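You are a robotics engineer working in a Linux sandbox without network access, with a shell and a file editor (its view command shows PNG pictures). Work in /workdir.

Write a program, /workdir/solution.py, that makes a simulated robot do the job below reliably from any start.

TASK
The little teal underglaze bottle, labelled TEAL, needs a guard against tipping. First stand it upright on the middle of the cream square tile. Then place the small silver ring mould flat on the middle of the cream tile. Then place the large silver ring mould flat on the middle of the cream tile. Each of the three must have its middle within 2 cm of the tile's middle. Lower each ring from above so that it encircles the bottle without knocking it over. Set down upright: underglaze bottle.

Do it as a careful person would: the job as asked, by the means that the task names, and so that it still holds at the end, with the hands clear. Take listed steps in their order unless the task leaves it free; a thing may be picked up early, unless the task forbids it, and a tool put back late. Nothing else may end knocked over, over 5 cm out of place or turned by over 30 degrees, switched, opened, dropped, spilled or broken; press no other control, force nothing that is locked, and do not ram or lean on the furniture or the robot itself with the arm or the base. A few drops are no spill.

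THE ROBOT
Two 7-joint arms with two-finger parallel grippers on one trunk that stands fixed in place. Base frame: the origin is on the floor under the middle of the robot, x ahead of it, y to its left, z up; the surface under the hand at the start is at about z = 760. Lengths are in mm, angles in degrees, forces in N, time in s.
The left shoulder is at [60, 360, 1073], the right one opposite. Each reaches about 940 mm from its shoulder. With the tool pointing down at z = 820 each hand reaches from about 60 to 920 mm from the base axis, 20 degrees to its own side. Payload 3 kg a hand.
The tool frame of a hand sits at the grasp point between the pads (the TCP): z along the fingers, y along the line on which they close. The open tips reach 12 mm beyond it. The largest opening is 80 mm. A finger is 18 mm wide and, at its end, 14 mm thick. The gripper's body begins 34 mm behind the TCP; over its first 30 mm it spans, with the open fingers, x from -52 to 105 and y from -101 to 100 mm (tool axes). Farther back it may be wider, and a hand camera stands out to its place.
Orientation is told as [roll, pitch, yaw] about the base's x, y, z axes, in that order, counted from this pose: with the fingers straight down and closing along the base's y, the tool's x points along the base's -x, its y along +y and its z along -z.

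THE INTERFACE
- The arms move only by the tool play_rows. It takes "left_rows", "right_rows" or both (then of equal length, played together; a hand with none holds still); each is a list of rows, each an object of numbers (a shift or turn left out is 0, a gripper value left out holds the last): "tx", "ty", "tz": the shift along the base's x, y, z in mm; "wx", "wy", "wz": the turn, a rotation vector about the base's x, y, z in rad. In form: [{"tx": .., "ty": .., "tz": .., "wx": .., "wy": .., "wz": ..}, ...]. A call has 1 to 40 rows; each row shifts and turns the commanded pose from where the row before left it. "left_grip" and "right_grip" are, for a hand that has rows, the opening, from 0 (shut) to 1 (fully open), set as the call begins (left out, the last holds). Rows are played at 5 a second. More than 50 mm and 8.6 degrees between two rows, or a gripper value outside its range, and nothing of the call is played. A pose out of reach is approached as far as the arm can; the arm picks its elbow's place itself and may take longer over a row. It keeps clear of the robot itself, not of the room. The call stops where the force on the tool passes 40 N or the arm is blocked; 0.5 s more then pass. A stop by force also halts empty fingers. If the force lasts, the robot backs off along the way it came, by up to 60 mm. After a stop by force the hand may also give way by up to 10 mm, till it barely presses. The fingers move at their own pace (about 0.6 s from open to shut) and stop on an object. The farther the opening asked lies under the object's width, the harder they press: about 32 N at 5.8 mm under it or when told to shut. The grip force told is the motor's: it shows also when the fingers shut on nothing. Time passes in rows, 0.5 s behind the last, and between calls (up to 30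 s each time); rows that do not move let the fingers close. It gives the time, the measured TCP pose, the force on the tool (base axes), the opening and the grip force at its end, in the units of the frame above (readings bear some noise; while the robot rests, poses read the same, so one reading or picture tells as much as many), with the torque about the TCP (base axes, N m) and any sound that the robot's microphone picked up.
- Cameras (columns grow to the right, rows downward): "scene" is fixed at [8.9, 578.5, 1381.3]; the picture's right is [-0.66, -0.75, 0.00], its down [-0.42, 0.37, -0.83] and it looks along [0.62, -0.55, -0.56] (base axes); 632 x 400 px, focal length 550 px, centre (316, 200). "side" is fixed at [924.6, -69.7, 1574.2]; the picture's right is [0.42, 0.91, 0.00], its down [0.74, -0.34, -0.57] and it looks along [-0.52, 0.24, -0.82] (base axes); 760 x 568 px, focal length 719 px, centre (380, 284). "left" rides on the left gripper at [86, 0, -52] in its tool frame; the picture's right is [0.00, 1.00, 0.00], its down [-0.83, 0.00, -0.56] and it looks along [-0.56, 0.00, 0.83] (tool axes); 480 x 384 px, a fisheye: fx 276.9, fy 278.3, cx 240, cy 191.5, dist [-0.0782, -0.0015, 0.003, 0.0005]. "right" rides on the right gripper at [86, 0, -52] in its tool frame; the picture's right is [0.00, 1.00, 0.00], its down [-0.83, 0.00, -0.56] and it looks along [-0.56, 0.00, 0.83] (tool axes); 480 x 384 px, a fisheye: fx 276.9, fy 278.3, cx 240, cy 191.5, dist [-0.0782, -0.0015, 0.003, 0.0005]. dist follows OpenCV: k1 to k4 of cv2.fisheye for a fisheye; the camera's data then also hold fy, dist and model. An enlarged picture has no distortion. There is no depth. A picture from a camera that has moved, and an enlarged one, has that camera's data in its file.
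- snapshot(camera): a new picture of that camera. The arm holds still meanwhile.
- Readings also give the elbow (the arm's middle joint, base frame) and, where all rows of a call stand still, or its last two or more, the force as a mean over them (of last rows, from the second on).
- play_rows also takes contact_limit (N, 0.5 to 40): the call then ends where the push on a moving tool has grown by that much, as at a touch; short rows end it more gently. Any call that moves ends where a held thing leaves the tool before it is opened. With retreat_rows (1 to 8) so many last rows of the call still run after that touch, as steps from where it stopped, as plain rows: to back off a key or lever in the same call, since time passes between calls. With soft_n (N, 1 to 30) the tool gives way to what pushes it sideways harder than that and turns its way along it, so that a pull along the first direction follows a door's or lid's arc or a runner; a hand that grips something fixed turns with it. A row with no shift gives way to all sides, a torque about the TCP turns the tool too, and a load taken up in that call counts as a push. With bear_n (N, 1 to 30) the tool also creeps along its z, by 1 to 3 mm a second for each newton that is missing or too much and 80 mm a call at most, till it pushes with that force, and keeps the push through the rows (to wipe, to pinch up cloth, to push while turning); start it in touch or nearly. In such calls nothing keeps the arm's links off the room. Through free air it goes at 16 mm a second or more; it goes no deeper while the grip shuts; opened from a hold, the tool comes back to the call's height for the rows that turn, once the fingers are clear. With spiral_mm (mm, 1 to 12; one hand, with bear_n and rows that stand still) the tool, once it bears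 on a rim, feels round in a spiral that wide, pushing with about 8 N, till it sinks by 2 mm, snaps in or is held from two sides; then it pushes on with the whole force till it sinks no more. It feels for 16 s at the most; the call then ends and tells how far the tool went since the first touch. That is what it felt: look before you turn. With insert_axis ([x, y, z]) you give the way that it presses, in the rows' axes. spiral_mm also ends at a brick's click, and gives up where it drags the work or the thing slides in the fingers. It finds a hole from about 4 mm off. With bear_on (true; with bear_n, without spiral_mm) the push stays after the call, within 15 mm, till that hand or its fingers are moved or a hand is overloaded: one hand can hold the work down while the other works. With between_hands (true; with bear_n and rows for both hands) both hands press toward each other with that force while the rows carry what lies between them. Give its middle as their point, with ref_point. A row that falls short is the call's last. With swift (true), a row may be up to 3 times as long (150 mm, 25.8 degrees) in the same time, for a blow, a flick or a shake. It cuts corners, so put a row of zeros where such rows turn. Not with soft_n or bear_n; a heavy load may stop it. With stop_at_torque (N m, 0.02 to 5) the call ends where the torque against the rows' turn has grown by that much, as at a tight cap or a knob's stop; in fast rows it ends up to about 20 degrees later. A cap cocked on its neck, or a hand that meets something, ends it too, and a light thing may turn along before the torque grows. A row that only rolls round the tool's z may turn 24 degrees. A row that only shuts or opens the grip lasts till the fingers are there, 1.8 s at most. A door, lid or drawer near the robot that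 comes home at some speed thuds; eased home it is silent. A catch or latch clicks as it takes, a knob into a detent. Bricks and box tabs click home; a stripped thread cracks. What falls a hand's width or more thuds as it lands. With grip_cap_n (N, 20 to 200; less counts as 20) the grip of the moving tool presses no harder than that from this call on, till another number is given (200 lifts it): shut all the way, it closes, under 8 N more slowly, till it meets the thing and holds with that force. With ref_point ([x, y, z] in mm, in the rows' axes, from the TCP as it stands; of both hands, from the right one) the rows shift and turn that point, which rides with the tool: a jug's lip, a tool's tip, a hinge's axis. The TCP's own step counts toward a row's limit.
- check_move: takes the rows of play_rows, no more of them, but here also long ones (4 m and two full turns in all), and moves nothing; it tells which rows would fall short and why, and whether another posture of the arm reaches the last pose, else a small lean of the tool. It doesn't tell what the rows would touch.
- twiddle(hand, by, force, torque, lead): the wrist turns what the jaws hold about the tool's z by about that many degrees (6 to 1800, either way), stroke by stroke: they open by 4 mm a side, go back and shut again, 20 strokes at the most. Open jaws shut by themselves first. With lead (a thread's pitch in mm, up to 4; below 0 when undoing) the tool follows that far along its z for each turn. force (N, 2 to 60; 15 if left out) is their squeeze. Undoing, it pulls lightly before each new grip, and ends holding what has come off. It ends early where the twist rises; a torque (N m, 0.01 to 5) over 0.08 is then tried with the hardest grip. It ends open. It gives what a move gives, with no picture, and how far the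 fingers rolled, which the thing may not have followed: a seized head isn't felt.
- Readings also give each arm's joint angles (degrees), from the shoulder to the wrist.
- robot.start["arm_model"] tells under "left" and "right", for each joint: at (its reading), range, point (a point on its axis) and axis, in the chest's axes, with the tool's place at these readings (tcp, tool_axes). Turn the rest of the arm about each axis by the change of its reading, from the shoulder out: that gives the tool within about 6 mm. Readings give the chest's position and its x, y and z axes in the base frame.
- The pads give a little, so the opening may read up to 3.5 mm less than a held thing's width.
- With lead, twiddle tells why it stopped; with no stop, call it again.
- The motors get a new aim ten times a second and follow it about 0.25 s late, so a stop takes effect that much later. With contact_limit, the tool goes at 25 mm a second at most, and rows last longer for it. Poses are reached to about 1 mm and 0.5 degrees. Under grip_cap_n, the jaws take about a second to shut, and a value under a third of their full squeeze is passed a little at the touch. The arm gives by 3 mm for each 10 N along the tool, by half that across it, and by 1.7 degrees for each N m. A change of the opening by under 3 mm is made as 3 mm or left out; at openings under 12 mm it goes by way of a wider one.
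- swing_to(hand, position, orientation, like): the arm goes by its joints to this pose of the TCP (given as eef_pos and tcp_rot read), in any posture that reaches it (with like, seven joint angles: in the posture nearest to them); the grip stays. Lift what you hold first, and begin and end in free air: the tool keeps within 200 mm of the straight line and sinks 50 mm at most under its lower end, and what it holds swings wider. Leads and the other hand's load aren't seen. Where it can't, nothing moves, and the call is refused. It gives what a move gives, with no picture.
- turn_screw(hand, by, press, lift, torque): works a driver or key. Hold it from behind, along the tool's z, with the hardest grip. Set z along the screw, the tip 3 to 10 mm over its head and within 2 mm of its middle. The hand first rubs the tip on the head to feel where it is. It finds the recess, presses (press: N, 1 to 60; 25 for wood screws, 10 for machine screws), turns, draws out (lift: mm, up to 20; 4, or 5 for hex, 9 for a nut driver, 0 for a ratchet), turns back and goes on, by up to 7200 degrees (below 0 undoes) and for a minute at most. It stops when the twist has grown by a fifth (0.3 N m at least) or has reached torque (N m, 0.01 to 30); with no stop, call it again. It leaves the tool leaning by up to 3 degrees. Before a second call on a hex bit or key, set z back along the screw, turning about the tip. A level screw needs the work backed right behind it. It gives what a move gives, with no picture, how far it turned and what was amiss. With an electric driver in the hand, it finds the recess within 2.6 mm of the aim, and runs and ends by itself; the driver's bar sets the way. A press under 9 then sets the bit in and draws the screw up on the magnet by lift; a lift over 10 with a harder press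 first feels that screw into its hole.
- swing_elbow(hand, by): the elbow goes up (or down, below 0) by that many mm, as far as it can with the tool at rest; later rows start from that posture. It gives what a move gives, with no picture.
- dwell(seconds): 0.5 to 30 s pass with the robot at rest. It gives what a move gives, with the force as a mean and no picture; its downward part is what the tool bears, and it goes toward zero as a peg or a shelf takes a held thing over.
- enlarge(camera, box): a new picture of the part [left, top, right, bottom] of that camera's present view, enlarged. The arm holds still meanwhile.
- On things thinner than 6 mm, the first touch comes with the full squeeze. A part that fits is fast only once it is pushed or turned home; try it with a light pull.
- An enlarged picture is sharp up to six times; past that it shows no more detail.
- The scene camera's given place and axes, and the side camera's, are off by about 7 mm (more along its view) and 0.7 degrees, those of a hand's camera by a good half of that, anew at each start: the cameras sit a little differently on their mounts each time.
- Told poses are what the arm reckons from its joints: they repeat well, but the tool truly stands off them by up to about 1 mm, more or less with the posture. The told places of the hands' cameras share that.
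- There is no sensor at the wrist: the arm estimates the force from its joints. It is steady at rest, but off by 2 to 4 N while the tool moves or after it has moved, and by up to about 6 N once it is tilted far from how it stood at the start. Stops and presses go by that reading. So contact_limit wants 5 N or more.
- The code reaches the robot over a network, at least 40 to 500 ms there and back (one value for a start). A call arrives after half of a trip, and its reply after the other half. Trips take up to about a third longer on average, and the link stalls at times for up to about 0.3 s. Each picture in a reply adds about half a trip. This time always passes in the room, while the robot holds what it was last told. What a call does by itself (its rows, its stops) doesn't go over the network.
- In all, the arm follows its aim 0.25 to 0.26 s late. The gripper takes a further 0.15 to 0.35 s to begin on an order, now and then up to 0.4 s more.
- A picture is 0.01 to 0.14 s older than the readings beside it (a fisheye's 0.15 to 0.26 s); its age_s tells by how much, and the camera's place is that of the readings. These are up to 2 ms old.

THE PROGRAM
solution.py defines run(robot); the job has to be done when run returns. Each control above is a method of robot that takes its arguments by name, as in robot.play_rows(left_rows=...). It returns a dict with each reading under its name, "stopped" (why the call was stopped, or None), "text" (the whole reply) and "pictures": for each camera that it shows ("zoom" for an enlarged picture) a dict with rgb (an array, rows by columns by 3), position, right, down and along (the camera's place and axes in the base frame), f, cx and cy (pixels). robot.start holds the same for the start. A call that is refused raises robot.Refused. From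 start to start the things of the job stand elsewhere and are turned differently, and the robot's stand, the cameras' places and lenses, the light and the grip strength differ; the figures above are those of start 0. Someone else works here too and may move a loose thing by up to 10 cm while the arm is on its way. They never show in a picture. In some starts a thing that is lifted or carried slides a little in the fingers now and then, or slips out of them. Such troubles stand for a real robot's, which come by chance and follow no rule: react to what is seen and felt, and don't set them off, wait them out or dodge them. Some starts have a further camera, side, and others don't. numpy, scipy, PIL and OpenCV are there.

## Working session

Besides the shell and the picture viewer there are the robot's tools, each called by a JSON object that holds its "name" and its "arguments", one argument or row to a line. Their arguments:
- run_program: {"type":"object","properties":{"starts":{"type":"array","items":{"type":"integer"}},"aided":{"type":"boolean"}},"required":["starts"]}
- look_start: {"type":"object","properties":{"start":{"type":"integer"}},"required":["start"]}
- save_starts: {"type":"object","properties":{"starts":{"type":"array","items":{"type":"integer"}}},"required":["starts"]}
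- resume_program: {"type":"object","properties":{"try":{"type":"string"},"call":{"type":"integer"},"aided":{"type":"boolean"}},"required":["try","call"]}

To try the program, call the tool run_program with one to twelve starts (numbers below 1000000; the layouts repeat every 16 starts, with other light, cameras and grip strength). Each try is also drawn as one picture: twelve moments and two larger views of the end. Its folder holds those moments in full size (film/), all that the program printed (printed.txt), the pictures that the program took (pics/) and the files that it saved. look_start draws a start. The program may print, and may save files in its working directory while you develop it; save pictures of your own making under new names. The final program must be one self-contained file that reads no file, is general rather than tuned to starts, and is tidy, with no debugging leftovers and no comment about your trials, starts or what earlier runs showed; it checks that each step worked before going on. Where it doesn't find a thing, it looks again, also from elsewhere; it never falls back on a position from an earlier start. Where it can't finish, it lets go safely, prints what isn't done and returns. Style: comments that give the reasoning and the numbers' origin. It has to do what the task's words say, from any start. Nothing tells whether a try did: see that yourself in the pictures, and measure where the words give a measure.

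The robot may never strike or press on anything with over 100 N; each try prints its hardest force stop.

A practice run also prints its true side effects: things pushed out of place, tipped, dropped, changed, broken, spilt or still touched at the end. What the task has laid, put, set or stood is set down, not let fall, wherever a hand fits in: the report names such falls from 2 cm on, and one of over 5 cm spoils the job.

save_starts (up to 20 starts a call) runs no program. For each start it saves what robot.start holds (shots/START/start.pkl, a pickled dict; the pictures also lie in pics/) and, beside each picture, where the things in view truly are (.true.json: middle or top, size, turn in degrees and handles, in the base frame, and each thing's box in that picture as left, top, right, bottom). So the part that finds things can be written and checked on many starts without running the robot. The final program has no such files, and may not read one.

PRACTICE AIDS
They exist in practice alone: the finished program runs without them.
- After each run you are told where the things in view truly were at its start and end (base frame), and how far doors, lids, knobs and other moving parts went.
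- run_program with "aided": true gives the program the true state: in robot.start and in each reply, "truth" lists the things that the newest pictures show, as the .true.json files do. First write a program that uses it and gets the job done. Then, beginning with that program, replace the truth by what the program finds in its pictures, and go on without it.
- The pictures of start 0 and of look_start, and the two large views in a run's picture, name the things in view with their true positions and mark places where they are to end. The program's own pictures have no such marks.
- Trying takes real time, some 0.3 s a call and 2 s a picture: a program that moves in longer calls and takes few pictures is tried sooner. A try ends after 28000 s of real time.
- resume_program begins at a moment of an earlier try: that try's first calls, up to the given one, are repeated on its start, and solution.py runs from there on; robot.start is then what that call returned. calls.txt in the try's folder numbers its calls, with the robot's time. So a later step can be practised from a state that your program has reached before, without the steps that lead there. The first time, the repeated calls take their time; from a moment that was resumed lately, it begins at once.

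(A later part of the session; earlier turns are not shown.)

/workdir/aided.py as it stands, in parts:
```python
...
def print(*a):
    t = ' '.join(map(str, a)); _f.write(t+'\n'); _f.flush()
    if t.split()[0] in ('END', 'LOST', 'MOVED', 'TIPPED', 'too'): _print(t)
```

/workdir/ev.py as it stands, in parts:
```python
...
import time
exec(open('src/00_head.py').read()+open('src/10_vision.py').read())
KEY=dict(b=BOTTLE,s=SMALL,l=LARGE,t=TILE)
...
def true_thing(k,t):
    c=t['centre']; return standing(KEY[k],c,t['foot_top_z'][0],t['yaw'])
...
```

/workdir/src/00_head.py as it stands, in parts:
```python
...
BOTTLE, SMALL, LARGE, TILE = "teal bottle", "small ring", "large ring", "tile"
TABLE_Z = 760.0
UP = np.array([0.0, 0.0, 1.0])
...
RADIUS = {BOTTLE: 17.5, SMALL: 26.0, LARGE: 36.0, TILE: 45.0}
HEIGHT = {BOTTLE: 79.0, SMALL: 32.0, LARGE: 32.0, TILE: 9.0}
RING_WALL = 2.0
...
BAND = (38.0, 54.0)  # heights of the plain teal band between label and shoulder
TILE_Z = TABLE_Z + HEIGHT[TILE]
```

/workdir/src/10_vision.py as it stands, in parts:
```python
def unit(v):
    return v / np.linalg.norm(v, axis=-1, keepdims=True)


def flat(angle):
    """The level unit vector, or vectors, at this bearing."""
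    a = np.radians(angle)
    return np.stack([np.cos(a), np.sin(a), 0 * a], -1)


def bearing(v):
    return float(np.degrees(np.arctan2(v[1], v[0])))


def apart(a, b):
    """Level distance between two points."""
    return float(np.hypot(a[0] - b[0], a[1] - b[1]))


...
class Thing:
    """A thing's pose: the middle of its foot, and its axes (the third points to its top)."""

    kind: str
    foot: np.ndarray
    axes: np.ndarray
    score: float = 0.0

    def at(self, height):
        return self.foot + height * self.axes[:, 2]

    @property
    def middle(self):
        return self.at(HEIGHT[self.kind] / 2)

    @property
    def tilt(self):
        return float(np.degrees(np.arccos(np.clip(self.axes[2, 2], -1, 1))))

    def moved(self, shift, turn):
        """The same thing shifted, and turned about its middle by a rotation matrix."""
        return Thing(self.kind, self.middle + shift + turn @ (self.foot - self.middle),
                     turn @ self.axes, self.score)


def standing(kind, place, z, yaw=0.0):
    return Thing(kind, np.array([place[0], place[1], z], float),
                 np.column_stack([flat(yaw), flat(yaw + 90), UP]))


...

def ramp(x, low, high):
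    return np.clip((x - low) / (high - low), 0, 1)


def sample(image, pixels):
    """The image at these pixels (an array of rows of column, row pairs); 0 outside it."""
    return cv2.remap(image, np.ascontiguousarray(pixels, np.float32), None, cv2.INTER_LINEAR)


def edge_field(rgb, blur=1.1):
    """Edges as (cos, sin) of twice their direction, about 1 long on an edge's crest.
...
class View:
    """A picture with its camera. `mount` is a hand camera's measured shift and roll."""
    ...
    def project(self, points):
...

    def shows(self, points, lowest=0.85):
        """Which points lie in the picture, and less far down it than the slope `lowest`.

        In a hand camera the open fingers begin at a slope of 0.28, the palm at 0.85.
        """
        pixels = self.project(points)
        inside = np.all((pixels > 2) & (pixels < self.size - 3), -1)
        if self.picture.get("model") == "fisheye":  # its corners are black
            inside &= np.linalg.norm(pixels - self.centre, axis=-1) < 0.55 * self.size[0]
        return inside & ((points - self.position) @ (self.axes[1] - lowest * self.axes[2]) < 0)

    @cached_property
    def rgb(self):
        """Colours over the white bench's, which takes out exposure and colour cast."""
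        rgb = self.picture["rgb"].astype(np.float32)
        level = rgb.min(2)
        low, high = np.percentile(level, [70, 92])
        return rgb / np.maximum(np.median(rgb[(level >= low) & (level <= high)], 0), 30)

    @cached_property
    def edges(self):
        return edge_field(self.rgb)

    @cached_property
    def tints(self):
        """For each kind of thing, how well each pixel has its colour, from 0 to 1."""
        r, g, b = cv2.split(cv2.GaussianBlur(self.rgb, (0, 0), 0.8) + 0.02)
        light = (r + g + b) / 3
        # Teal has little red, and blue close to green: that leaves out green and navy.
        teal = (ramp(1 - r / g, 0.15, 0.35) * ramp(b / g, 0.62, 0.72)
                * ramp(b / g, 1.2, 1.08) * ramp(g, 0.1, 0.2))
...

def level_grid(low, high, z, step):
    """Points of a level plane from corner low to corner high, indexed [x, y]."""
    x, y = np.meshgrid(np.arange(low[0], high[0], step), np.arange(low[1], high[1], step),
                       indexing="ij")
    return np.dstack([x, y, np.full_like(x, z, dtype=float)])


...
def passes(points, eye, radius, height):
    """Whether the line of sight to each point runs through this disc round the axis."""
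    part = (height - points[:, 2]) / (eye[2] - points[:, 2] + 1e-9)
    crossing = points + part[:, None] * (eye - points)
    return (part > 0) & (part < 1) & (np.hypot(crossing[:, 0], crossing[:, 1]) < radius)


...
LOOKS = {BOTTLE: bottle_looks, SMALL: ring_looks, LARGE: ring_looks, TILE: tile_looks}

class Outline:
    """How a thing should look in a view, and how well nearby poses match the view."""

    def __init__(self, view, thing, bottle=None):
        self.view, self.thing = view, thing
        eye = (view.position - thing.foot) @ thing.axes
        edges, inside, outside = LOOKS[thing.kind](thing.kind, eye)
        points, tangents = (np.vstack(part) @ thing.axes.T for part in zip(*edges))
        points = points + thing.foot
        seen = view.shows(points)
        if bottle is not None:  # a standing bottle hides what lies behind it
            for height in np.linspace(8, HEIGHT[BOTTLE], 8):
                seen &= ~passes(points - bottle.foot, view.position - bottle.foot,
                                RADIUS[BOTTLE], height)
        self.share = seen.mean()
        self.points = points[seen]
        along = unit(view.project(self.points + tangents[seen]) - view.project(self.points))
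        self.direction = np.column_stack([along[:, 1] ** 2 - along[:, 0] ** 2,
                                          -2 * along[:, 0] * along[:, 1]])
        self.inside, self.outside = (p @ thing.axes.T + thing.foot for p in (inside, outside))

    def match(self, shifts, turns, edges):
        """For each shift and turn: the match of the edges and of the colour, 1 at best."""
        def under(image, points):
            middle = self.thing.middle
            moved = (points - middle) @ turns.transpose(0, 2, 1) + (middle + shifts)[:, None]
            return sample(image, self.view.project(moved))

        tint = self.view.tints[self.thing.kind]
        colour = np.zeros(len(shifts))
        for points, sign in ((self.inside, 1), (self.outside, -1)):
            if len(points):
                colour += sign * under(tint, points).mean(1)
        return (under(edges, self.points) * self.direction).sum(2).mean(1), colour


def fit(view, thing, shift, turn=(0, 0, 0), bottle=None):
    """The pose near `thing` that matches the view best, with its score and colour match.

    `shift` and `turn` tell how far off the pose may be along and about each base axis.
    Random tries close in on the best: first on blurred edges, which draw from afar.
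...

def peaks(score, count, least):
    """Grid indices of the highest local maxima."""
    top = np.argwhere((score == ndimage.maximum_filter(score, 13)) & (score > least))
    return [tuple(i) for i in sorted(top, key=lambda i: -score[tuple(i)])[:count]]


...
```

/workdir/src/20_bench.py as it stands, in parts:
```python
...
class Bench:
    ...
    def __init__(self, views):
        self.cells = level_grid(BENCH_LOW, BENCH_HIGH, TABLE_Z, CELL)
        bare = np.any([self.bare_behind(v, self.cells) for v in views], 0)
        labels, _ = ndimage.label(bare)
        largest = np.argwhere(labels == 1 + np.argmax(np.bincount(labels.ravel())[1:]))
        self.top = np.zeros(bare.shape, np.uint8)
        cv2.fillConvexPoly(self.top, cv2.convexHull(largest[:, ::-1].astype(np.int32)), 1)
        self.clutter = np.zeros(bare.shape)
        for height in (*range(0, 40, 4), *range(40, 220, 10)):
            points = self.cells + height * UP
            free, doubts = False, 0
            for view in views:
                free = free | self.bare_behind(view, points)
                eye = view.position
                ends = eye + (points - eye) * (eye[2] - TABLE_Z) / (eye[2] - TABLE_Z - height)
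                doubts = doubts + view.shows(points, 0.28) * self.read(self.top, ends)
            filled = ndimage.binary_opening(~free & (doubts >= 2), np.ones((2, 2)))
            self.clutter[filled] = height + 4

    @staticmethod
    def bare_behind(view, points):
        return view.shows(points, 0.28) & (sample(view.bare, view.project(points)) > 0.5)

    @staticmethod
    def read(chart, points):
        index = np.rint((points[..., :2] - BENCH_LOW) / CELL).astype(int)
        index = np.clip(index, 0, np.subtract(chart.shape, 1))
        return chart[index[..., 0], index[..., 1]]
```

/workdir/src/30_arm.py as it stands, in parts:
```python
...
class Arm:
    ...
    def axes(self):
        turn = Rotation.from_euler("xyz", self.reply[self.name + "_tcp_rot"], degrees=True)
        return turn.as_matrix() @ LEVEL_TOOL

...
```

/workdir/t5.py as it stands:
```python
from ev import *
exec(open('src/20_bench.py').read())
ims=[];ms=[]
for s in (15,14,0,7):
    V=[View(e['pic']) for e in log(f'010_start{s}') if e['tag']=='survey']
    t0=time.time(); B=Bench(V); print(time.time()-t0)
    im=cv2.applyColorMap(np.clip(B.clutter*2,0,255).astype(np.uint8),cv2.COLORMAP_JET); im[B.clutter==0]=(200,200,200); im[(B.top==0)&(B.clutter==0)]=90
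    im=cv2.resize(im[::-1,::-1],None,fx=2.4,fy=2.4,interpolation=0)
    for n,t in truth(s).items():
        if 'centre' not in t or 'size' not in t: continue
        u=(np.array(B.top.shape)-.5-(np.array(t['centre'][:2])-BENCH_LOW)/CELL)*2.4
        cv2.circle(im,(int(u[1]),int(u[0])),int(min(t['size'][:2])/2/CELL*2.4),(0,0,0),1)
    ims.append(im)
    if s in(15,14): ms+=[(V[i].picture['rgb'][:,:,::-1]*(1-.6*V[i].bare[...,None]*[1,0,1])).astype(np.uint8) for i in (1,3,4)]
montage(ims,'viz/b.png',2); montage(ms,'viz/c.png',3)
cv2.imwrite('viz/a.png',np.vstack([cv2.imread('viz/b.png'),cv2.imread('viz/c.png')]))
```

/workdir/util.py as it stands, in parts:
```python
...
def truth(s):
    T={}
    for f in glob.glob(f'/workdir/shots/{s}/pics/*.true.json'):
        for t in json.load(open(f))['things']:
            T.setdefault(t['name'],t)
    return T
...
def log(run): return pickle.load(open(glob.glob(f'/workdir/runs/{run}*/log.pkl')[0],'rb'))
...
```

View /workdir/viz/a.png

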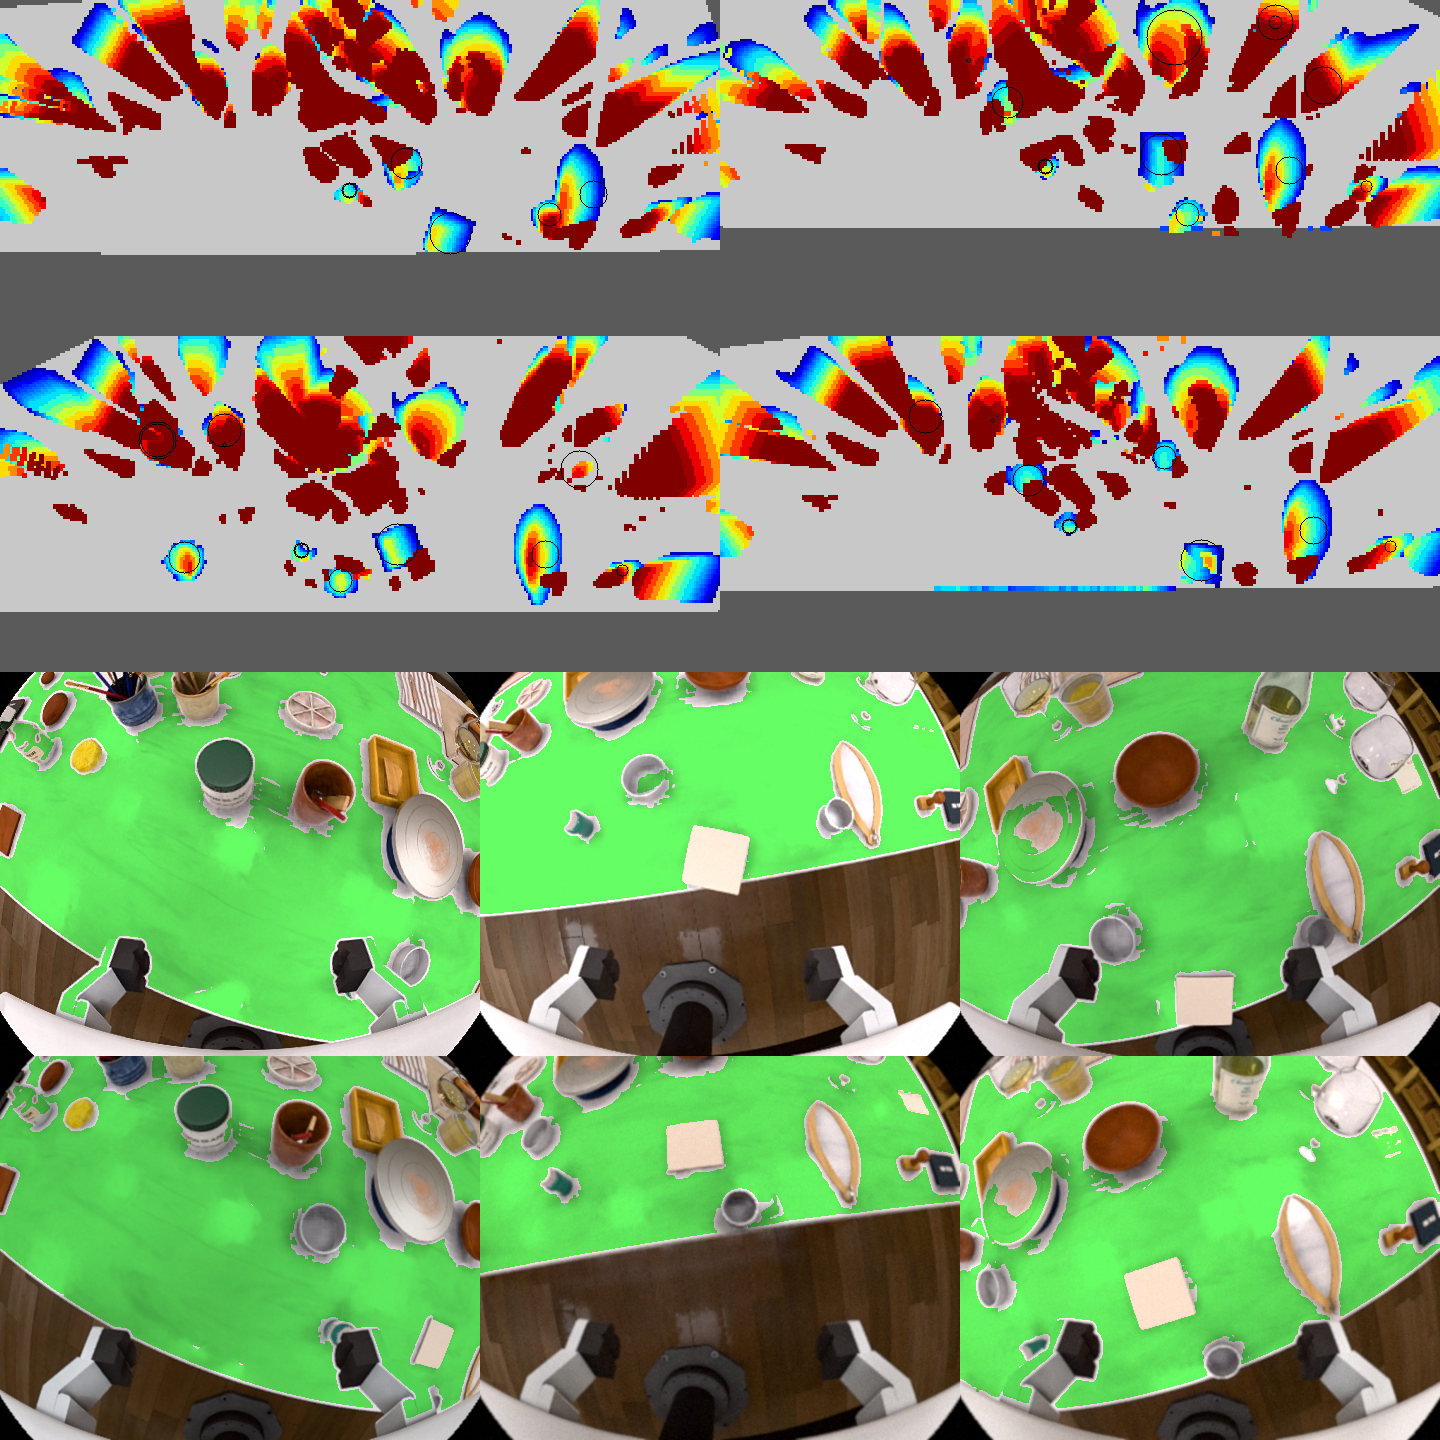

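```bash
cd /workdir && python3 - <<'EOF'
s=open('src/10_vision.py').read()
a=s.index('    @cached_property\n    def bare'); b=s.index('def level_grid')
s=s[:a]+'''    @cached_property
    def bare(self):
        """1 on the bare bench: patches that are light, grey, smooth and not tiny."""
        rgb = cv2.GaussianBlur(self.rgb, (0, 0), 1.0) + 0.02
        light = rgb.mean(2)
        slope = np.hypot(*np.gradient(np.log(light)))
        plain = (light > 0.76) & (np.ptp(rgb, axis=2) < 0.08 * light) & (slope < 0.04)
        labels, _ = ndimage.label(ndimage.binary_opening(plain, np.ones((3, 3))))
        return ((labels > 0) & (np.bincount(labels.ravel())[labels] > 200)).astype(np.float32)


'''+s[b:]
open('src/10_vision.py','w').write(s)
s=open('src/20_bench.py').read()
a=s.index('        self.clutter = np.zeros'); b=s.index('    @staticmethod')
s=s[:a]+'''        self.clutter = np.zeros(bare.shape)
        filled = ndimage.binary_opening(~bare & (self.top > 0), np.ones((2, 2)))
        for height in range(4, 200, 4):
            self.clutter[filled] = height
            points = self.cells[None, filled] + height * UP
            if points.size:
                filled[filled] = ~np.any([self.bare_behind(v, points) for v in views], 0)[0]

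'''+s[b:]
open('src/20_bench.py','w').write(s)
EOF
sed -i 's/for s in (15,14,0,7)/for s in (15,14,0,7,9,12)/; s/^cv2.imwrite.*//' t5.py; python3 t5.py
```

```text
0.3078129291534424
0.2851390838623047
0.3125889301300049
0.2964813709259033
0.2803230285644531
0.2906520366668701
```

View /workdir/viz/b.png

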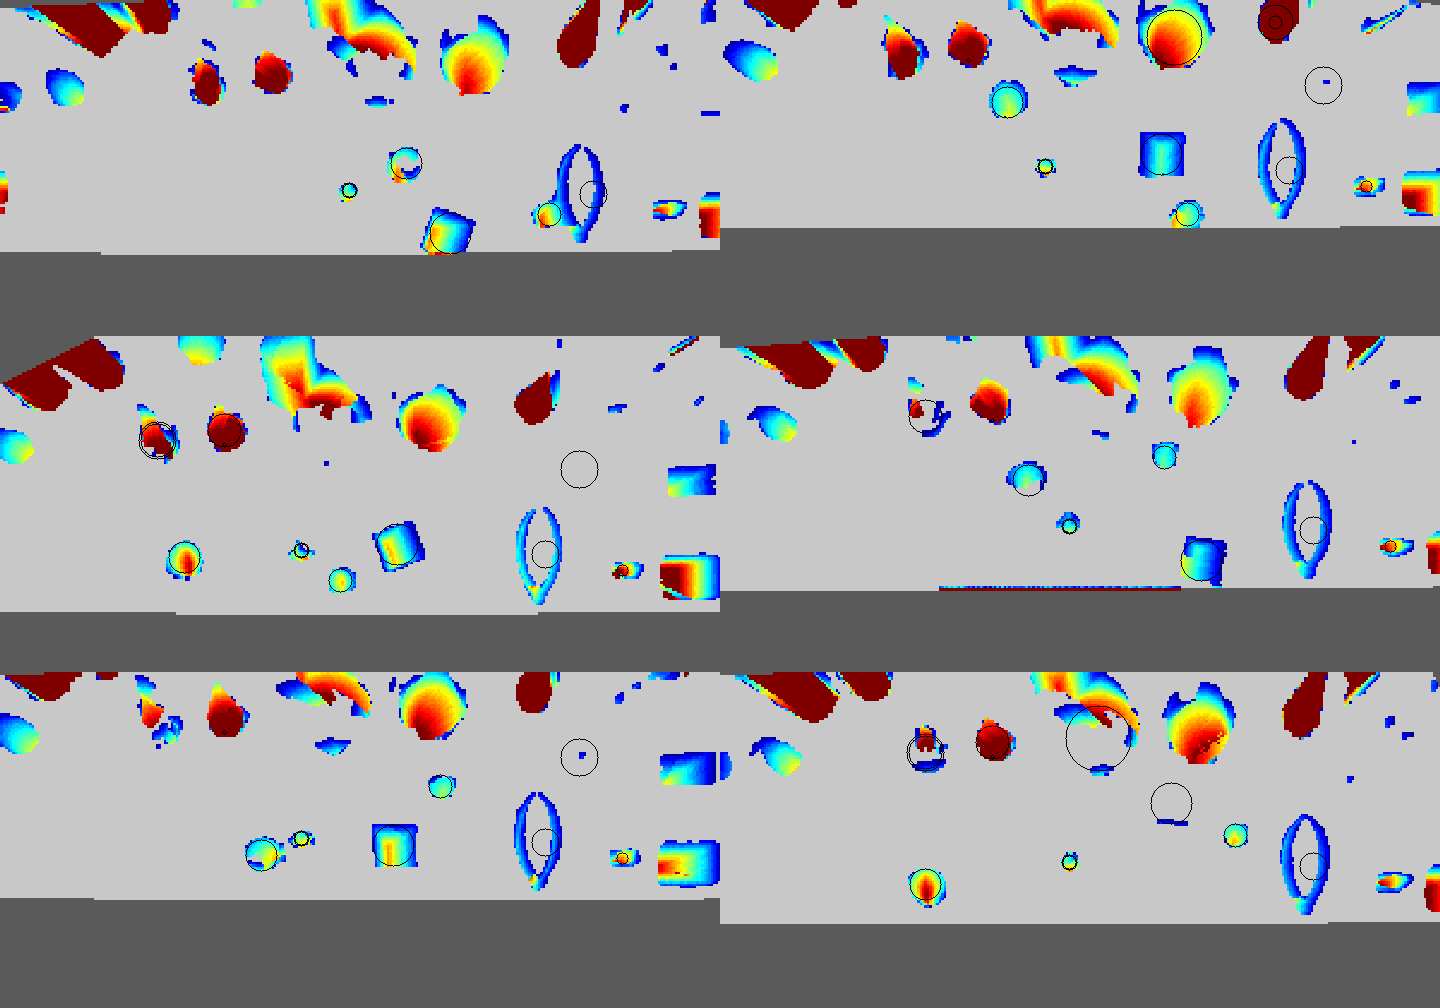

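```bash
cd /workdir && cat > t6.py <<'EOF'
from ev import *
for s in (15,14,0,7,9,12,6,11):
    b=np.array(truth(s)['underglaze bottle']['centre']); w=b+[260,-60,22]
    out=[]
    for i,e in enumerate([e for e in log(f'010_start{s}') if e['tag']=='survey']):
        if i not in (1,4): continue
        v=View(e['pic']); rgb=cv2.GaussianBlur(v.rgb,(0,0),1.5)
        for P in (w+60*flat(np.arange(0,360,10.)), level_grid(b[:2]+[-80,100 if i==1 else -420],b[:2]+[150,400 if i==1 else -100],760,10).reshape(-1,3)):
            P=P[v.shows(P,.28)]; c=sample(rgb,v.project(P)[None])[0]; l=c.mean(1)
            out.append(f"{np.percentile(l,[20,80])} {np.percentile(100*np.ptp(c,axis=1)/l,[20,80]).round()} {np.median(100*(c[:,0]-c[:,2])/l):.0f}")
    print(s,' | '.join(out))
EOF
python3 t6.py
```

```text
15 [0.56 0.98] [ 5. 15.] 12 | [0.94 0.99] [0. 1.] 0 | [0.59 0.99] [ 4. 12.] 7 | [0.93 1.03] [0. 2.] -1
14 [0.55 0.99] [ 5. 17.] 13 | [0.92 0.99] [1. 1.] 0 | [0.59 0.96] [ 5. 13.] 7 | [0.93 1.04] [1. 5.] -1
0 [0.66 0.98] [ 4. 10.] 7 | [0.98 1.01] [1. 2.] -0 | [0.83 0.98] [ 5. 10.] 8 | [1.   1.01] [1. 1.] -0
7 [0.64 1.03] [ 6. 14.] 10 | [0.93 0.98] [0. 1.] 0 | [0.67 1.02] [4. 9.] 5 | [0.93 1.02] [1. 1.] -1
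9 [0.56 0.95] [ 3. 13.] 9 | [0.98 1.  ] [0. 3.] 0 | [0.67 1.02] [ 4. 10.] 7 | [0.96 1.01] [1. 2.] -1
12 [0.65 1.02] [ 6. 15.] 12 | [0.97 0.99] [0. 1.] 0 | [0.69 1.03] [4. 9.] 5 | [0.92 1.  ] [0. 3.] -0
6 [0.63 1.03] [ 4. 16.] 13 | [0.91 0.97] [0. 1.] 0 | [0.62 0.98] [ 4. 12.] 6 | [0.95 1.04] [0. 1.] -1
11 [0.7  1.01] [ 6. 13.] 10 | [0.98 1.  ] [1. 2.] 1 | [0.77 0.98] [4. 9.] 5 | [0.93 1.01] [1. 1.] -1
```

```bash
cd /workdir && python3 - <<'EOF'
s=open('src/10_vision.py').read()
s=s.replace('''        rgb = cv2.GaussianBlur(self.rgb, (0, 0), 1.0) + 0.02
        light = rgb.mean(2)
        slope = np.hypot(*np.gradient(np.log(light)))
        plain = (light > 0.76) & (np.ptp(rgb, axis=2) < 0.08 * light) & (slope < 0.04)
''','''        rgb = cv2.GaussianBlur(self.rgb, (0, 0), 1.2) + 0.02
        light = rgb.mean(2)
        slope = np.hypot(*np.gradient(np.log(light)))
        # Pale clay and paper are 4 % or more warmer than the marble.
        grey = (np.ptp(rgb, axis=2) < 0.08 * light) & (rgb[..., 0] - rgb[..., 2] < 0.025 * light)
        plain = grey & (light > 0.72) & (slope < 0.04)
''')
a=s.index('def peaks(')
s=s[:a]+'''def likelihood(view, kind, grid, step):
    """How much each point of a level grid looks like the middle of a standing thing.

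    Laid onto the level of the thing's top, a rim is a true circle and the tile a
    true square. There is one layer for each tenth degree of the tile's turn.
    """
    radius, pixels = RADIUS[kind], view.project(grid)
    tint = sample(view.tints[kind], pixels)
    x, y = np.mgrid[-40:41, -40:41] * step
    if kind == BOTTLE:
        return cv2.GaussianBlur(tint, (0, 0), 10 / step)[None]
    if kind == TILE:
        layers = []
        for c, s, _ in flat(np.arange(0, 90, 10)):
            far = np.maximum(abs(c * x + s * y), abs(c * y - s * x))
            inner, outer = abs(far - radius + 6) < 5, abs(far - radius - 8) < 7
            layers.append(cv2.filter2D(tint, -1, inner / inner.sum() - outer / outer.sum()))
        return np.array(layers)
    edges = edge_field(sample(view.rgb, pixels), 0.6)
    rim = np.exp(-0.5 * ((np.hypot(x, y) - radius + RING_WALL / 2) / 1.5) ** 2)
    twice = 2 * np.arctan2(x, y)
    return sum(cv2.filter2D(edges[..., i], -1, rim * part / rim.sum())
               for i, part in enumerate((np.cos(twice), np.sin(twice))))[None]


def support(tile, points):
    """The height of what lies under these points: the tile or the bench."""
    if tile is None:
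        return np.full(points.shape[:-1], TABLE_Z)
    on_tile = np.abs((points - tile.foot) @ tile.axes[:, :2]).max(-1) < RADIUS[TILE]
    return np.where(on_tile, TILE_Z, TABLE_Z)


def guesses(views, kind, low, high, tile=None, count=4, step=2.0):
    """The likeliest poses, over all views, of a thing that stands between these corners."""
    grid = level_grid(np.subtract(low, 60), np.add(high, 60), TABLE_Z, step)
    grid[..., 2] = support(tile, grid)
    tops = grid + (np.mean(BAND) if kind == BOTTLE else HEIGHT[kind]) * UP
    total, weight = 0.0, 0.5
    for view in views:
        shown = view.shows(tops, 0.4)
        # The views may disagree by 4 mm or so.
        total = total + shown * ndimage.maximum_filter(likelihood(view, kind, tops, step), (1, 4, 4))
        weight = weight + shown
    total = total * np.all((grid[..., :2] > low) & (grid[..., :2] < high), -1) / weight
    score = cv2.GaussianBlur(total.max(0), (0, 0), 1.5)
    peaks = np.argwhere((score == ndimage.maximum_filter(score, 15)) & (score > 0.05))
    return [standing(kind, grid[i, j], grid[i, j, 2], 10.0 * np.argmax(total[:, i, j]))
            for i, j in sorted(peaks, key=lambda p: -score[tuple(p)])[:count]]
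'''
open('src/10_vision.py','w').write(s)
s=open('src/20_bench.py').read()
s=s.replace("~bare & (self.top > 0), np","~bare & ndimage.binary_erosion(self.top, iterations=2), np")
open('src/20_bench.py','w').write(s)
EOF
python3 t5.py >/dev/null; cat > t7.py <<'EOF'
from ev import *
NM=dict(b='underglaze bottle',t='bisque tile',s='small ring mould',l='large ring mould')
for s in (15,14,0,7,9,12,6,11):
    V=[View(e['pic']) for e in log(f'010_start{s}') if e['tag']=='survey']
    for k in 'tbsl':
        T=true_thing(k,truth(s)[NM[k]]); t0=time.time()
        G=guesses(V,KEY[k],(430,-620),(950,620)); t1=time.time()-t0; out=[]
        for g in G[:3]:
            R=[fit(v,g,(4,4,0),(0,0,5*(k=='t'))) for v in V if v.shows(g.middle,.3)]
            sc=np.array([(f.score,c) for f,c in R if f.score>0]); d=apart(g.foot,T.foot)
            out.append((f'*{d:.0f}' if d<15 else str((g.foot[:2]-truth(s)[NM['b']]['centre'][:2]+[650,120]).astype(int)))+f' n{len(sc)} {sc.mean(0) if len(sc) else 0}')
        print(s,k,f'{t1:.1f}',' | '.join(out))
EOF
python3 t7.py
```

```text
15 t 0.8 *10 n2 [0.58 0.98] | [ 944 -354] n2 [0.36 0.61] | [ 692 -356] n3 [0.27 0.23]
15 b 0.2 [884 426] n3 [0.21 0.15] | *12 n2 [0.43 0.62]
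15 s 0.3 *10 n3 [0.49 0.93] | [856 704] n3 [0.48 0.  ] | [710  -2] n4 [0.38 0.99]
15 l 0.3 *6 n4 [0.52 0.98] | [848 694] n3 [0.48 0.17] | [ 900 -142] n5 [0.39 0.4 ]
14 t 0.7 *3 n4 [0.62 0.98] | [ 696 -370] n3 [0.25 0.25] | [892 428] n3 [0.3  0.22]
14 b 0.2 [892 428] n2 [0.12 0.34] | *4 n2 [0.45 0.66]
14 s 0.4 *3 n3 [0.55 0.97] | [778 206] n5 [0.37 0.99] | [390 238] n1 [0.37 0.15]
14 l 0.3 *5 n5 [0.57 1.  ] | [ 550 -166] n3 [0.32 0.6 ] | [ 686 -366] n3 [0.31 0.26]
0 t 0.7 *1 n2 [0.57 0.98] | [ 960 -366] n4 [0.23 0.24] | [ 696 -372] n3 [0.24 0.25]
0 b 0.2 [908 430] n3 [0.17 0.31] | *10 n2 [0.45 0.7 ] | [644 168] n2 [0.07 0.  ]
0 s 0.4 *3 n2 [0.6 1. ] | [ 910 -144] n5 [0.36 0.08] | [644 362] n2 [0.37 0.99]
0 l 0.3 *2 n2 [0.54 0.99] | [ 910 -154] n5 [0.42 0.28] | [588  34] n2 [0.47 0.59]
7 t 0.7 *3 n3 [0.54 0.89] | [ 696 -372] n3 [0.29 0.31] | [ 944 -374] n2 [0.3  0.41]
7 b 0.2 [908 440] n3 [0.16 0.25] | *15 n2 [0.42 0.56]
7 s 0.3 *5 n4 [0.64 0.99] | [858 714] n3 [0.47 0.  ] | [ 606 -366] n3 [0.31 0.22]
7 l 0.4 [848 710] n3 [0.5  0.16] | *7 n4 [0.53 0.97] | [ 908 -154] n4 [0.41 0.35]
9 t 0.7 *2 n2 [0.58 1.  ] | [ 694 -368] n3 [0.22 0.27] | [ 602 -362] n3 [0.21 0.16]
9 b 0.2 [894 420] n2 [ 0.18 -0.01] | *3 n3 [0.42 0.69]
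9 s 0.3 *4 n5 [0.67 0.99] | [610 202] n3 [0.36 0.95] | [ 392 -142] n1 [0.4  0.95]
9 l 0.4 *4 n4 [0.56 0.96] | [ 752 -176] n4 [0.41 0.51] | [ 684 -368] n3 [0.32 0.21]
12 t 0.8 *5 n4 [0.58 0.78] | [ 696 -366] n3 [0.27 0.27] | [ 944 -368] n2 [0.15 0.4 ]
12 b 0.2 [928 438] n2 [0.17 0.17] | *6 n2 [0.44 0.61]
12 s 0.4 *6 n4 [0.57 0.84] | [868 712] n3 [0.44 0.  ] | [596 418] n3 [0.43 0.89]
12 l 0.4 [858 706] n3 [0.48 0.09] | *2 n3 [0.55 0.83] | [ 702 -222] n4 [0.41 0.43]
6 t 0.7 *3 n2 [0.57 0.99] | [884 428] n4 [0.34 0.29] | [ 944 -368] n2 [0.15 0.4 ]
6 b 0.2 [898 454] n2 [0.17 0.07] | [640 108] n2 [0.44 0.55]
6 s 0.3 *1 n2 [0.52 0.96] | [850 712] n3 [0.47 0.  ] | [558 204] n2 [0.4 1. ]
6 l 0.3 [842 702] n3 [0.51 0.14] | *2 n2 [0.54 0.99] | [ 904 -150] n5 [0.41 0.35]
11 t 0.7 *8 n2 [0.63 0.99] | [ 950 -360] n3 [0.3  0.52] | [ 690 -366] n3 [0.22 0.27]
11 b 0.2 [888 428] n3 [0.13 0.18] | *13 n2 [0.44 0.59]
11 s 0.4 *8 n4 [0.62 0.98] | [ 904 -136] n5 [0.4  0.13] | [754  92] n2 [0.35 0.99]
11 l 0.4 *10 n2 [0.52 0.93] | [ 746 -138] n4 [0.44 0.46] | [ 904 -146] n5 [0.42 0.28]
```

```bash
cd /workdir && python3 - <<'EOF'
s=open('src/10_vision.py').read()
a=s.index('class Outline:'); b=s.index('def likelihood(')
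s=s[:a]+'''class Outline:
    """How a thing should look in a view, and how well nearby poses match the view."""

    def __init__(self, view, thing, bottle=None, lowest=PALM_SLOPE):
        self.view, self.thing = view, thing

        def placed(points):
            points = points @ thing.axes.T + thing.foot
            seen = view.shows(points, lowest)
            if bottle is not None:  # the bottle hides what lies behind it
                eye, behind = (bottle.own(p) for p in (view.position, points))
                for height in np.linspace(8, HEIGHT[BOTTLE], 8):
                    seen &= ~passes(behind, eye, RADIUS[BOTTLE], height)
            return points[seen], seen

        edges, inside, outside = LOOKS[thing.kind](thing.kind, thing.own(view.position))
        points, tangents = (np.vstack(part) for part in zip(*edges))
        self.points, seen = placed(points)
        self.inside, self.outside = placed(inside)[0], placed(outside)[0]
        self.share = seen.mean()
        ahead = self.points + tangents[seen] @ thing.axes.T
        along = unit(view.project(ahead) - view.project(self.points))
        self.direction = np.column_stack([along[:, 1] ** 2 - along[:, 0] ** 2,
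                                          -2 * along[:, 0] * along[:, 1]])

    def match(self, shifts, turns, edges):
        """For each shift and turn: the match of the edges and of the colour, 1 at best."""
        def under(image, points):
            middle = self.thing.middle
            moved = (points - middle) @ turns.transpose(0, 2, 1) + (middle + shifts)[:, None]
            return sample(image, self.view.project(moved))

        tint = self.view.tints[self.thing.kind]
        colour = np.zeros(len(shifts))
        for points, sign in ((self.inside, 1), (self.outside, -1)):
            if len(points):
                colour += sign * under(tint, points).mean(1)
        return (under(edges, self.points) * self.direction).sum(2).mean(1), colour


def fit(view, thing, shift, turn=(0, 0, 0), **hidden):
    """The pose near `thing` that matches the view best.

    `shift` and `turn` tell how far off the pose may be along and about each base axis.
    Random tries close in on the best: first on blurred edges, which draw from afar.
    """
    random = np.random.default_rng(0)
    colour_weight = {BOTTLE: 0.5, TILE: 0.3}.get(thing.kind, 0.0)
    spread = np.array([*shift, *turn], float)
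    for edges, share in ((view.soft_edges, 1.0), (view.edges, 0.5), (view.edges, 0.25)):
        outline = Outline(view, thing, **hidden)
        if outline.share < 0.2:
            return Thing(thing.kind, thing.foot, thing.axes)
        best, root = np.zeros(6), np.diag(spread * share)
        for _ in range(8):
            tries = np.vstack([best, best + random.normal(size=(200, 6)) @ root])
            turns = Rotation.from_rotvec(tries[:, 3:], degrees=True).as_matrix()
            edge, colour = outline.match(tries[:, :3], turns, edges)
            order = np.argsort(-(edge + colour_weight * colour))[:24]
            root = np.linalg.qr(np.vstack([0.55 * root, 0.17 * (tries[order] - best)]), mode="r")
            first = order[0]
            best = tries[first]
        thing = thing.moved(best[:3], turns[first])
    return Thing(thing.kind, thing.foot, thing.axes, float(edge[first]), float(colour[first]))


'''+s[b:]
s=s.replace('''    @cached_property
    def tints(self):''','''    @cached_property
    def soft_edges(self):
        return 2 * cv2.GaussianBlur(self.edges, (0, 0), 2.5)

    @cached_property
    def tints(self):''')
s=s.replace('''    def shows(self, points, lowest=0.85):
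        """Which points lie in the picture, and less far down it than the slope `lowest`.

        In a hand camera the open fingers begin at a slope of 0.28, the palm at 0.85.
        """
''','''    def shows(self, points, lowest=PALM_SLOPE):
        """Which points lie in the picture, and less far down it than the slope `lowest`."""
''')
s=s.replace('''def ramp(x, low, high):''','''# How far down a hand camera's picture its own hand begins, as down over along.
FINGER_SLOPE, PALM_SLOPE = 0.28, 0.85


def ramp(x, low, high):''')
s=s.replace('''    """A thing's pose: the middle of its foot, and its axes (the third points to its top)."""
''','''    """A thing's pose: the middle of its foot, and its axes (the third points to its top).

    `edge` and `colour` tell how well the pose matched a picture, 1 at best.
    """
''')
s=s.replace('''    score: float = 0.0

''','''    edge: float = 0.0
    colour: float = 0.0

    @property
    def score(self):
        return self.edge + 0.3 * self.colour

    def own(self, points):
        """These points in the thing's own frame."""
        return (points - self.foot) @ self.axes

''')
s=s.replace("turn @ self.axes, self.score)","turn @ self.axes)")
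s+='''

def locate(views, kind, low, high, tile=None, known=(), bottle=None):
    """Poses of a thing that several views agree on, the best first."""
    found = []
    for guess in [*known, *guesses(views, kind, low, high, tile)]:
        slack = 8 if kind == BOTTLE else 4
        fits = [fit(view, guess, (slack, slack, 0), (0, 0, 5 * (kind == TILE)), bottle=bottle)
                for view in views if view.shows(guess.middle, FINGER_SLOPE)]
        fits = sorted(fits, key=lambda thing: -thing.score)[:3]
        if fits:
            found.append(Thing(kind, np.median([thing.foot for thing in fits], 0), fits[0].axes,
                               *np.mean([(thing.edge, thing.colour) for thing in fits], 0)))
    return sorted(found, key=lambda thing: -thing.score)


# With the jaws open, the dark blob of each pad lies this far outside the opening, and
# the middle between the blobs at this place in the frame of a camera that sits true.
# Both were fitted on rings of known place.
PAD_OUTSIDE, PAD_MIDDLE, PAD_HEIGHT = 2.7, np.array([0.0, 39.0, 89.4]), 23.0


def camera_mount(view, light, opening):
    """A hand camera's shift and roll on its mount, from where it sees the pads; or None."""
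    blobs = []
    for side in (-1, 1):
        expected = PAD_MIDDLE + [side * (opening / 2 + PAD_OUTSIDE), 0, 0]
        pixel = view.centre + view.focal * expected[:2] / expected[2]
        corner = np.maximum(pixel - 0.22 * view.focal, 0).astype(int)
        right, bottom = (pixel + 0.22 * view.focal).astype(int)
        window = light[corner[1]:bottom, corner[0]:right]
        dark, bright = np.percentile(window, [10, 65])
        mask = (window < dark + 0.4 * (bright - dark)).astype(np.uint8)
        for operation in (cv2.MORPH_CLOSE, cv2.MORPH_OPEN):
            mask = cv2.morphologyEx(mask, operation, np.ones((5, 5)))
        count, _, stats, middles = cv2.connectedComponentsWithStats(mask)
        if count < 2:
            return None
        pad = 1 + np.argmax(stats[1:, cv2.CC_STAT_AREA])
        blobs.append([*((middles[pad] + corner - view.centre) / view.focal),
                      stats[pad, cv2.CC_STAT_HEIGHT] / view.focal[1]])
    blobs = np.array(blobs)
    across = blobs[1, :2] - blobs[0, :2]
    depth = (opening + 2 * PAD_OUTSIDE) / np.linalg.norm(across)
    if np.any(abs(blobs[:, 2] * depth - PAD_HEIGHT) > 1.5):  # something dark lay behind a pad
        return None
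    roll = Rotation.from_euler("z", bearing(across), degrees=True).as_matrix()
    return PAD_MIDDLE - roll.T @ (np.array([*blobs[:, :2].mean(0), 1.0]) * depth), roll
'''
open('src/10_vision.py','w').write(s)
s=open('src/20_bench.py').read().replace('0.28','FINGER_SLOPE'); open('src/20_bench.py','w').write(s)
EOF
cat >> ev.py <<'EOF'
NM=dict(b='underglaze bottle',t='bisque tile',s='small ring mould',l='large ring mould')
EOF
cat > t7.py <<'EOF'
from ev import *
for s in (15,14,0,7,9,12,6,11):
    L=log(f'010_start{s}'); M={}
    for h in ('left','right'):
        P=[e for e in L if e['tag']=='pads' and e['hand']==h]; V=[View(e['pic']) for e in P]
        ls=[cv2.GaussianBlur(v.picture['rgb'].max(2).astype(np.float32),(0,0),1) for v in V]
        ms=[camera_mount(V[0],l,P[0]['read'][h+'_gripper_width']) for l in ls+[np.maximum(*ls)]]
        print(s,h[0],[None if m is None else m[0].round(1).tolist() for m in ms]); M[h]=ms[-1]
    V=[View(e['pic'],M[e['hand']]) for e in L if e['tag']=='survey']; out=[];t0=time.time()
    for k in 'tbsl':
        T=true_thing(k,truth(s)[NM[k]])
        F=locate(V,KEY[k],(430,-620),(950,620)); o=[f for f in F if apart(f.foot,T.foot)>20]
        out.append(f'{k} {(F[0].foot-T.foot)[:2].round().astype(int)} {F[0].edge:.2f}/{F[0].score:.2f} vs {o[0].score:.2f}')
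    print('   ',' | '.join(out),round(time.time()-t0))
EOF
python3 t7.py
```

```text
15 l [[-0.4, -0.4, -3.9], [-0.4, -0.4, -3.9], [-0.4, -0.4, -3.9]]
15 r [None, [4.3, -3.7, -2.9], [4.7, -3.4, -2.2]]
    t [-1  3] 0.59/0.89 vs 0.43 | b [1 2] 0.44/0.63 vs 0.30 | s [0 4] 0.50/0.78 vs 0.68 | l [3 1] 0.54/0.84 vs 0.57 4
14 l [[1.7, -0.6, 6.3], None, [1.9, -0.2, 6.6]]
14 r [[1.1, 2.1, 4.1], None, [1.0, 2.0, 4.1]]
    t [2 1] 0.62/0.92 vs 0.35 | b [2 1] 0.44/0.63 vs 0.20 | s [-1 -1] 0.54/0.83 vs 0.70 | l [-2  2] 0.59/0.89 vs 0.49 4
0 l [[-0.7, -4.8, 4.5], [-0.7, -4.4, 5.0], [-0.7, -4.3, 5.0]]
0 r [[-2.7, -1.0, 10.3], [-2.8, -1.0, 10.3], [-2.7, -1.0, 10.3]]
    t [1 4] 0.55/0.84 vs 0.53 | b [3 1] 0.44/0.64 vs 0.28 | s [2 2] 0.57/0.87 vs 0.67 | l [1 3] 0.53/0.83 vs 0.61 4
7 l [[8.3, 2.8, 3.7], [8.0, 2.8, 4.0], [8.1, 2.8, 3.9]]
7 r [[-0.7, 2.2, 3.4], [-1.1, 1.9, 2.7], [-0.7, 2.2, 3.4]]
    t [ 1 -2] 0.52/0.78 vs 0.52 | b [ 1 -1] 0.42/0.58 vs 0.22 | s [ 0 -2] 0.68/0.97 vs 0.71 | l [-1  3] 0.54/0.82 vs 0.59 4
9 l [[-2.3, 1.9, 4.0], None, [-2.3, 1.9, 4.0]]
9 r [[0.0, 0.2, 1.0], None, [-0.0, 0.2, 1.0]]
    t [ 3 -1] 0.57/0.87 vs 0.32 | b [ 2 -2] 0.41/0.62 vs 0.21 | s [ 2 -2] 0.71/1.01 vs 0.65 | l [ 1 -2] 0.53/0.81 vs 0.57 4
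12 l [[-0.7, -1.7, 8.7], [-0.2, 0.2, 10.8], [-0.2, 0.2, 10.9]]
12 r [[1.3, 0.9, 4.8], [0.9, 0.6, 3.9], [1.3, 0.9, 4.8]]
    t [4 0] 0.60/0.89 vs 0.41 | b [2 0] 0.44/0.61 vs 0.21 | s [ 2 -1] 0.59/0.88 vs 0.74 | l [0 0] 0.52/0.82 vs 0.58 3
6 l [[4.5, -1.4, 3.0], [4.6, -1.4, 3.0], [4.6, -1.4, 3.0]]
6 r [[-0.7, 0.7, 1.7], [-0.9, 0.6, 1.3], [-0.7, 0.7, 1.7]]
    t [1 1] 0.57/0.86 vs 0.42 | b [0 0] 0.43/0.59 vs 0.13 | s [2 0] 0.52/0.80 vs 0.71 | l [0 4] 0.51/0.81 vs 0.56 3
11 l [[-0.2, -0.4, -8.2], [-0.1, -0.4, -8.2], [-0.1, -0.4, -8.2]]
11 r [[0.4, -2.1, 8.1], [0.1, -2.1, 8.1], [0.3, -2.1, 8.1]]
    t [-3  1] 0.65/0.95 vs 0.46 | b [-2  0] 0.43/0.61 vs 0.20 | s [-2  2] 0.62/0.91 vs 0.66 | l [-4  0] 0.55/0.85 vs 0.59 4
```

```bash
cd /workdir && ls runs/005_start1/film runs/005_start5/film | head -30; grep -h "plan" runs/005_start{1,3,5}/full.txt
```

```text
runs/005_start1/film:
00_0s.png
01_13s.png
02_24s.png
03_35s.png
04_47s.png
05_58s.png
06_74s.png
07_85s.png
08_96s.png
09_107s.png
10_123s.png
11_132s.png

runs/005_start5/film:
00_0s.png
01_11s.png
02_23s.png
03_29s.png
04_39s.png
05_54s.png
06_64s.png
07_77s.png
08_92s.png
09_97s.png
10_111s.png
11_124s.png
plan b right 1 38.0 730.0684899377592
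plan s right 1 38.0 680.5247974908776
plan l left -1 32.0 672.4886616144543
plan b right 1 38.0 690.2897942168927
plan s right 1 38.0 613.2699242584786
plan l left 1 38.0 682.1876574667707
plan b right 1 38.0 760.5918747922568
plan s right -1 28.0 752.3410131050945
plan l left 1 38.0 750.7256489557287
```

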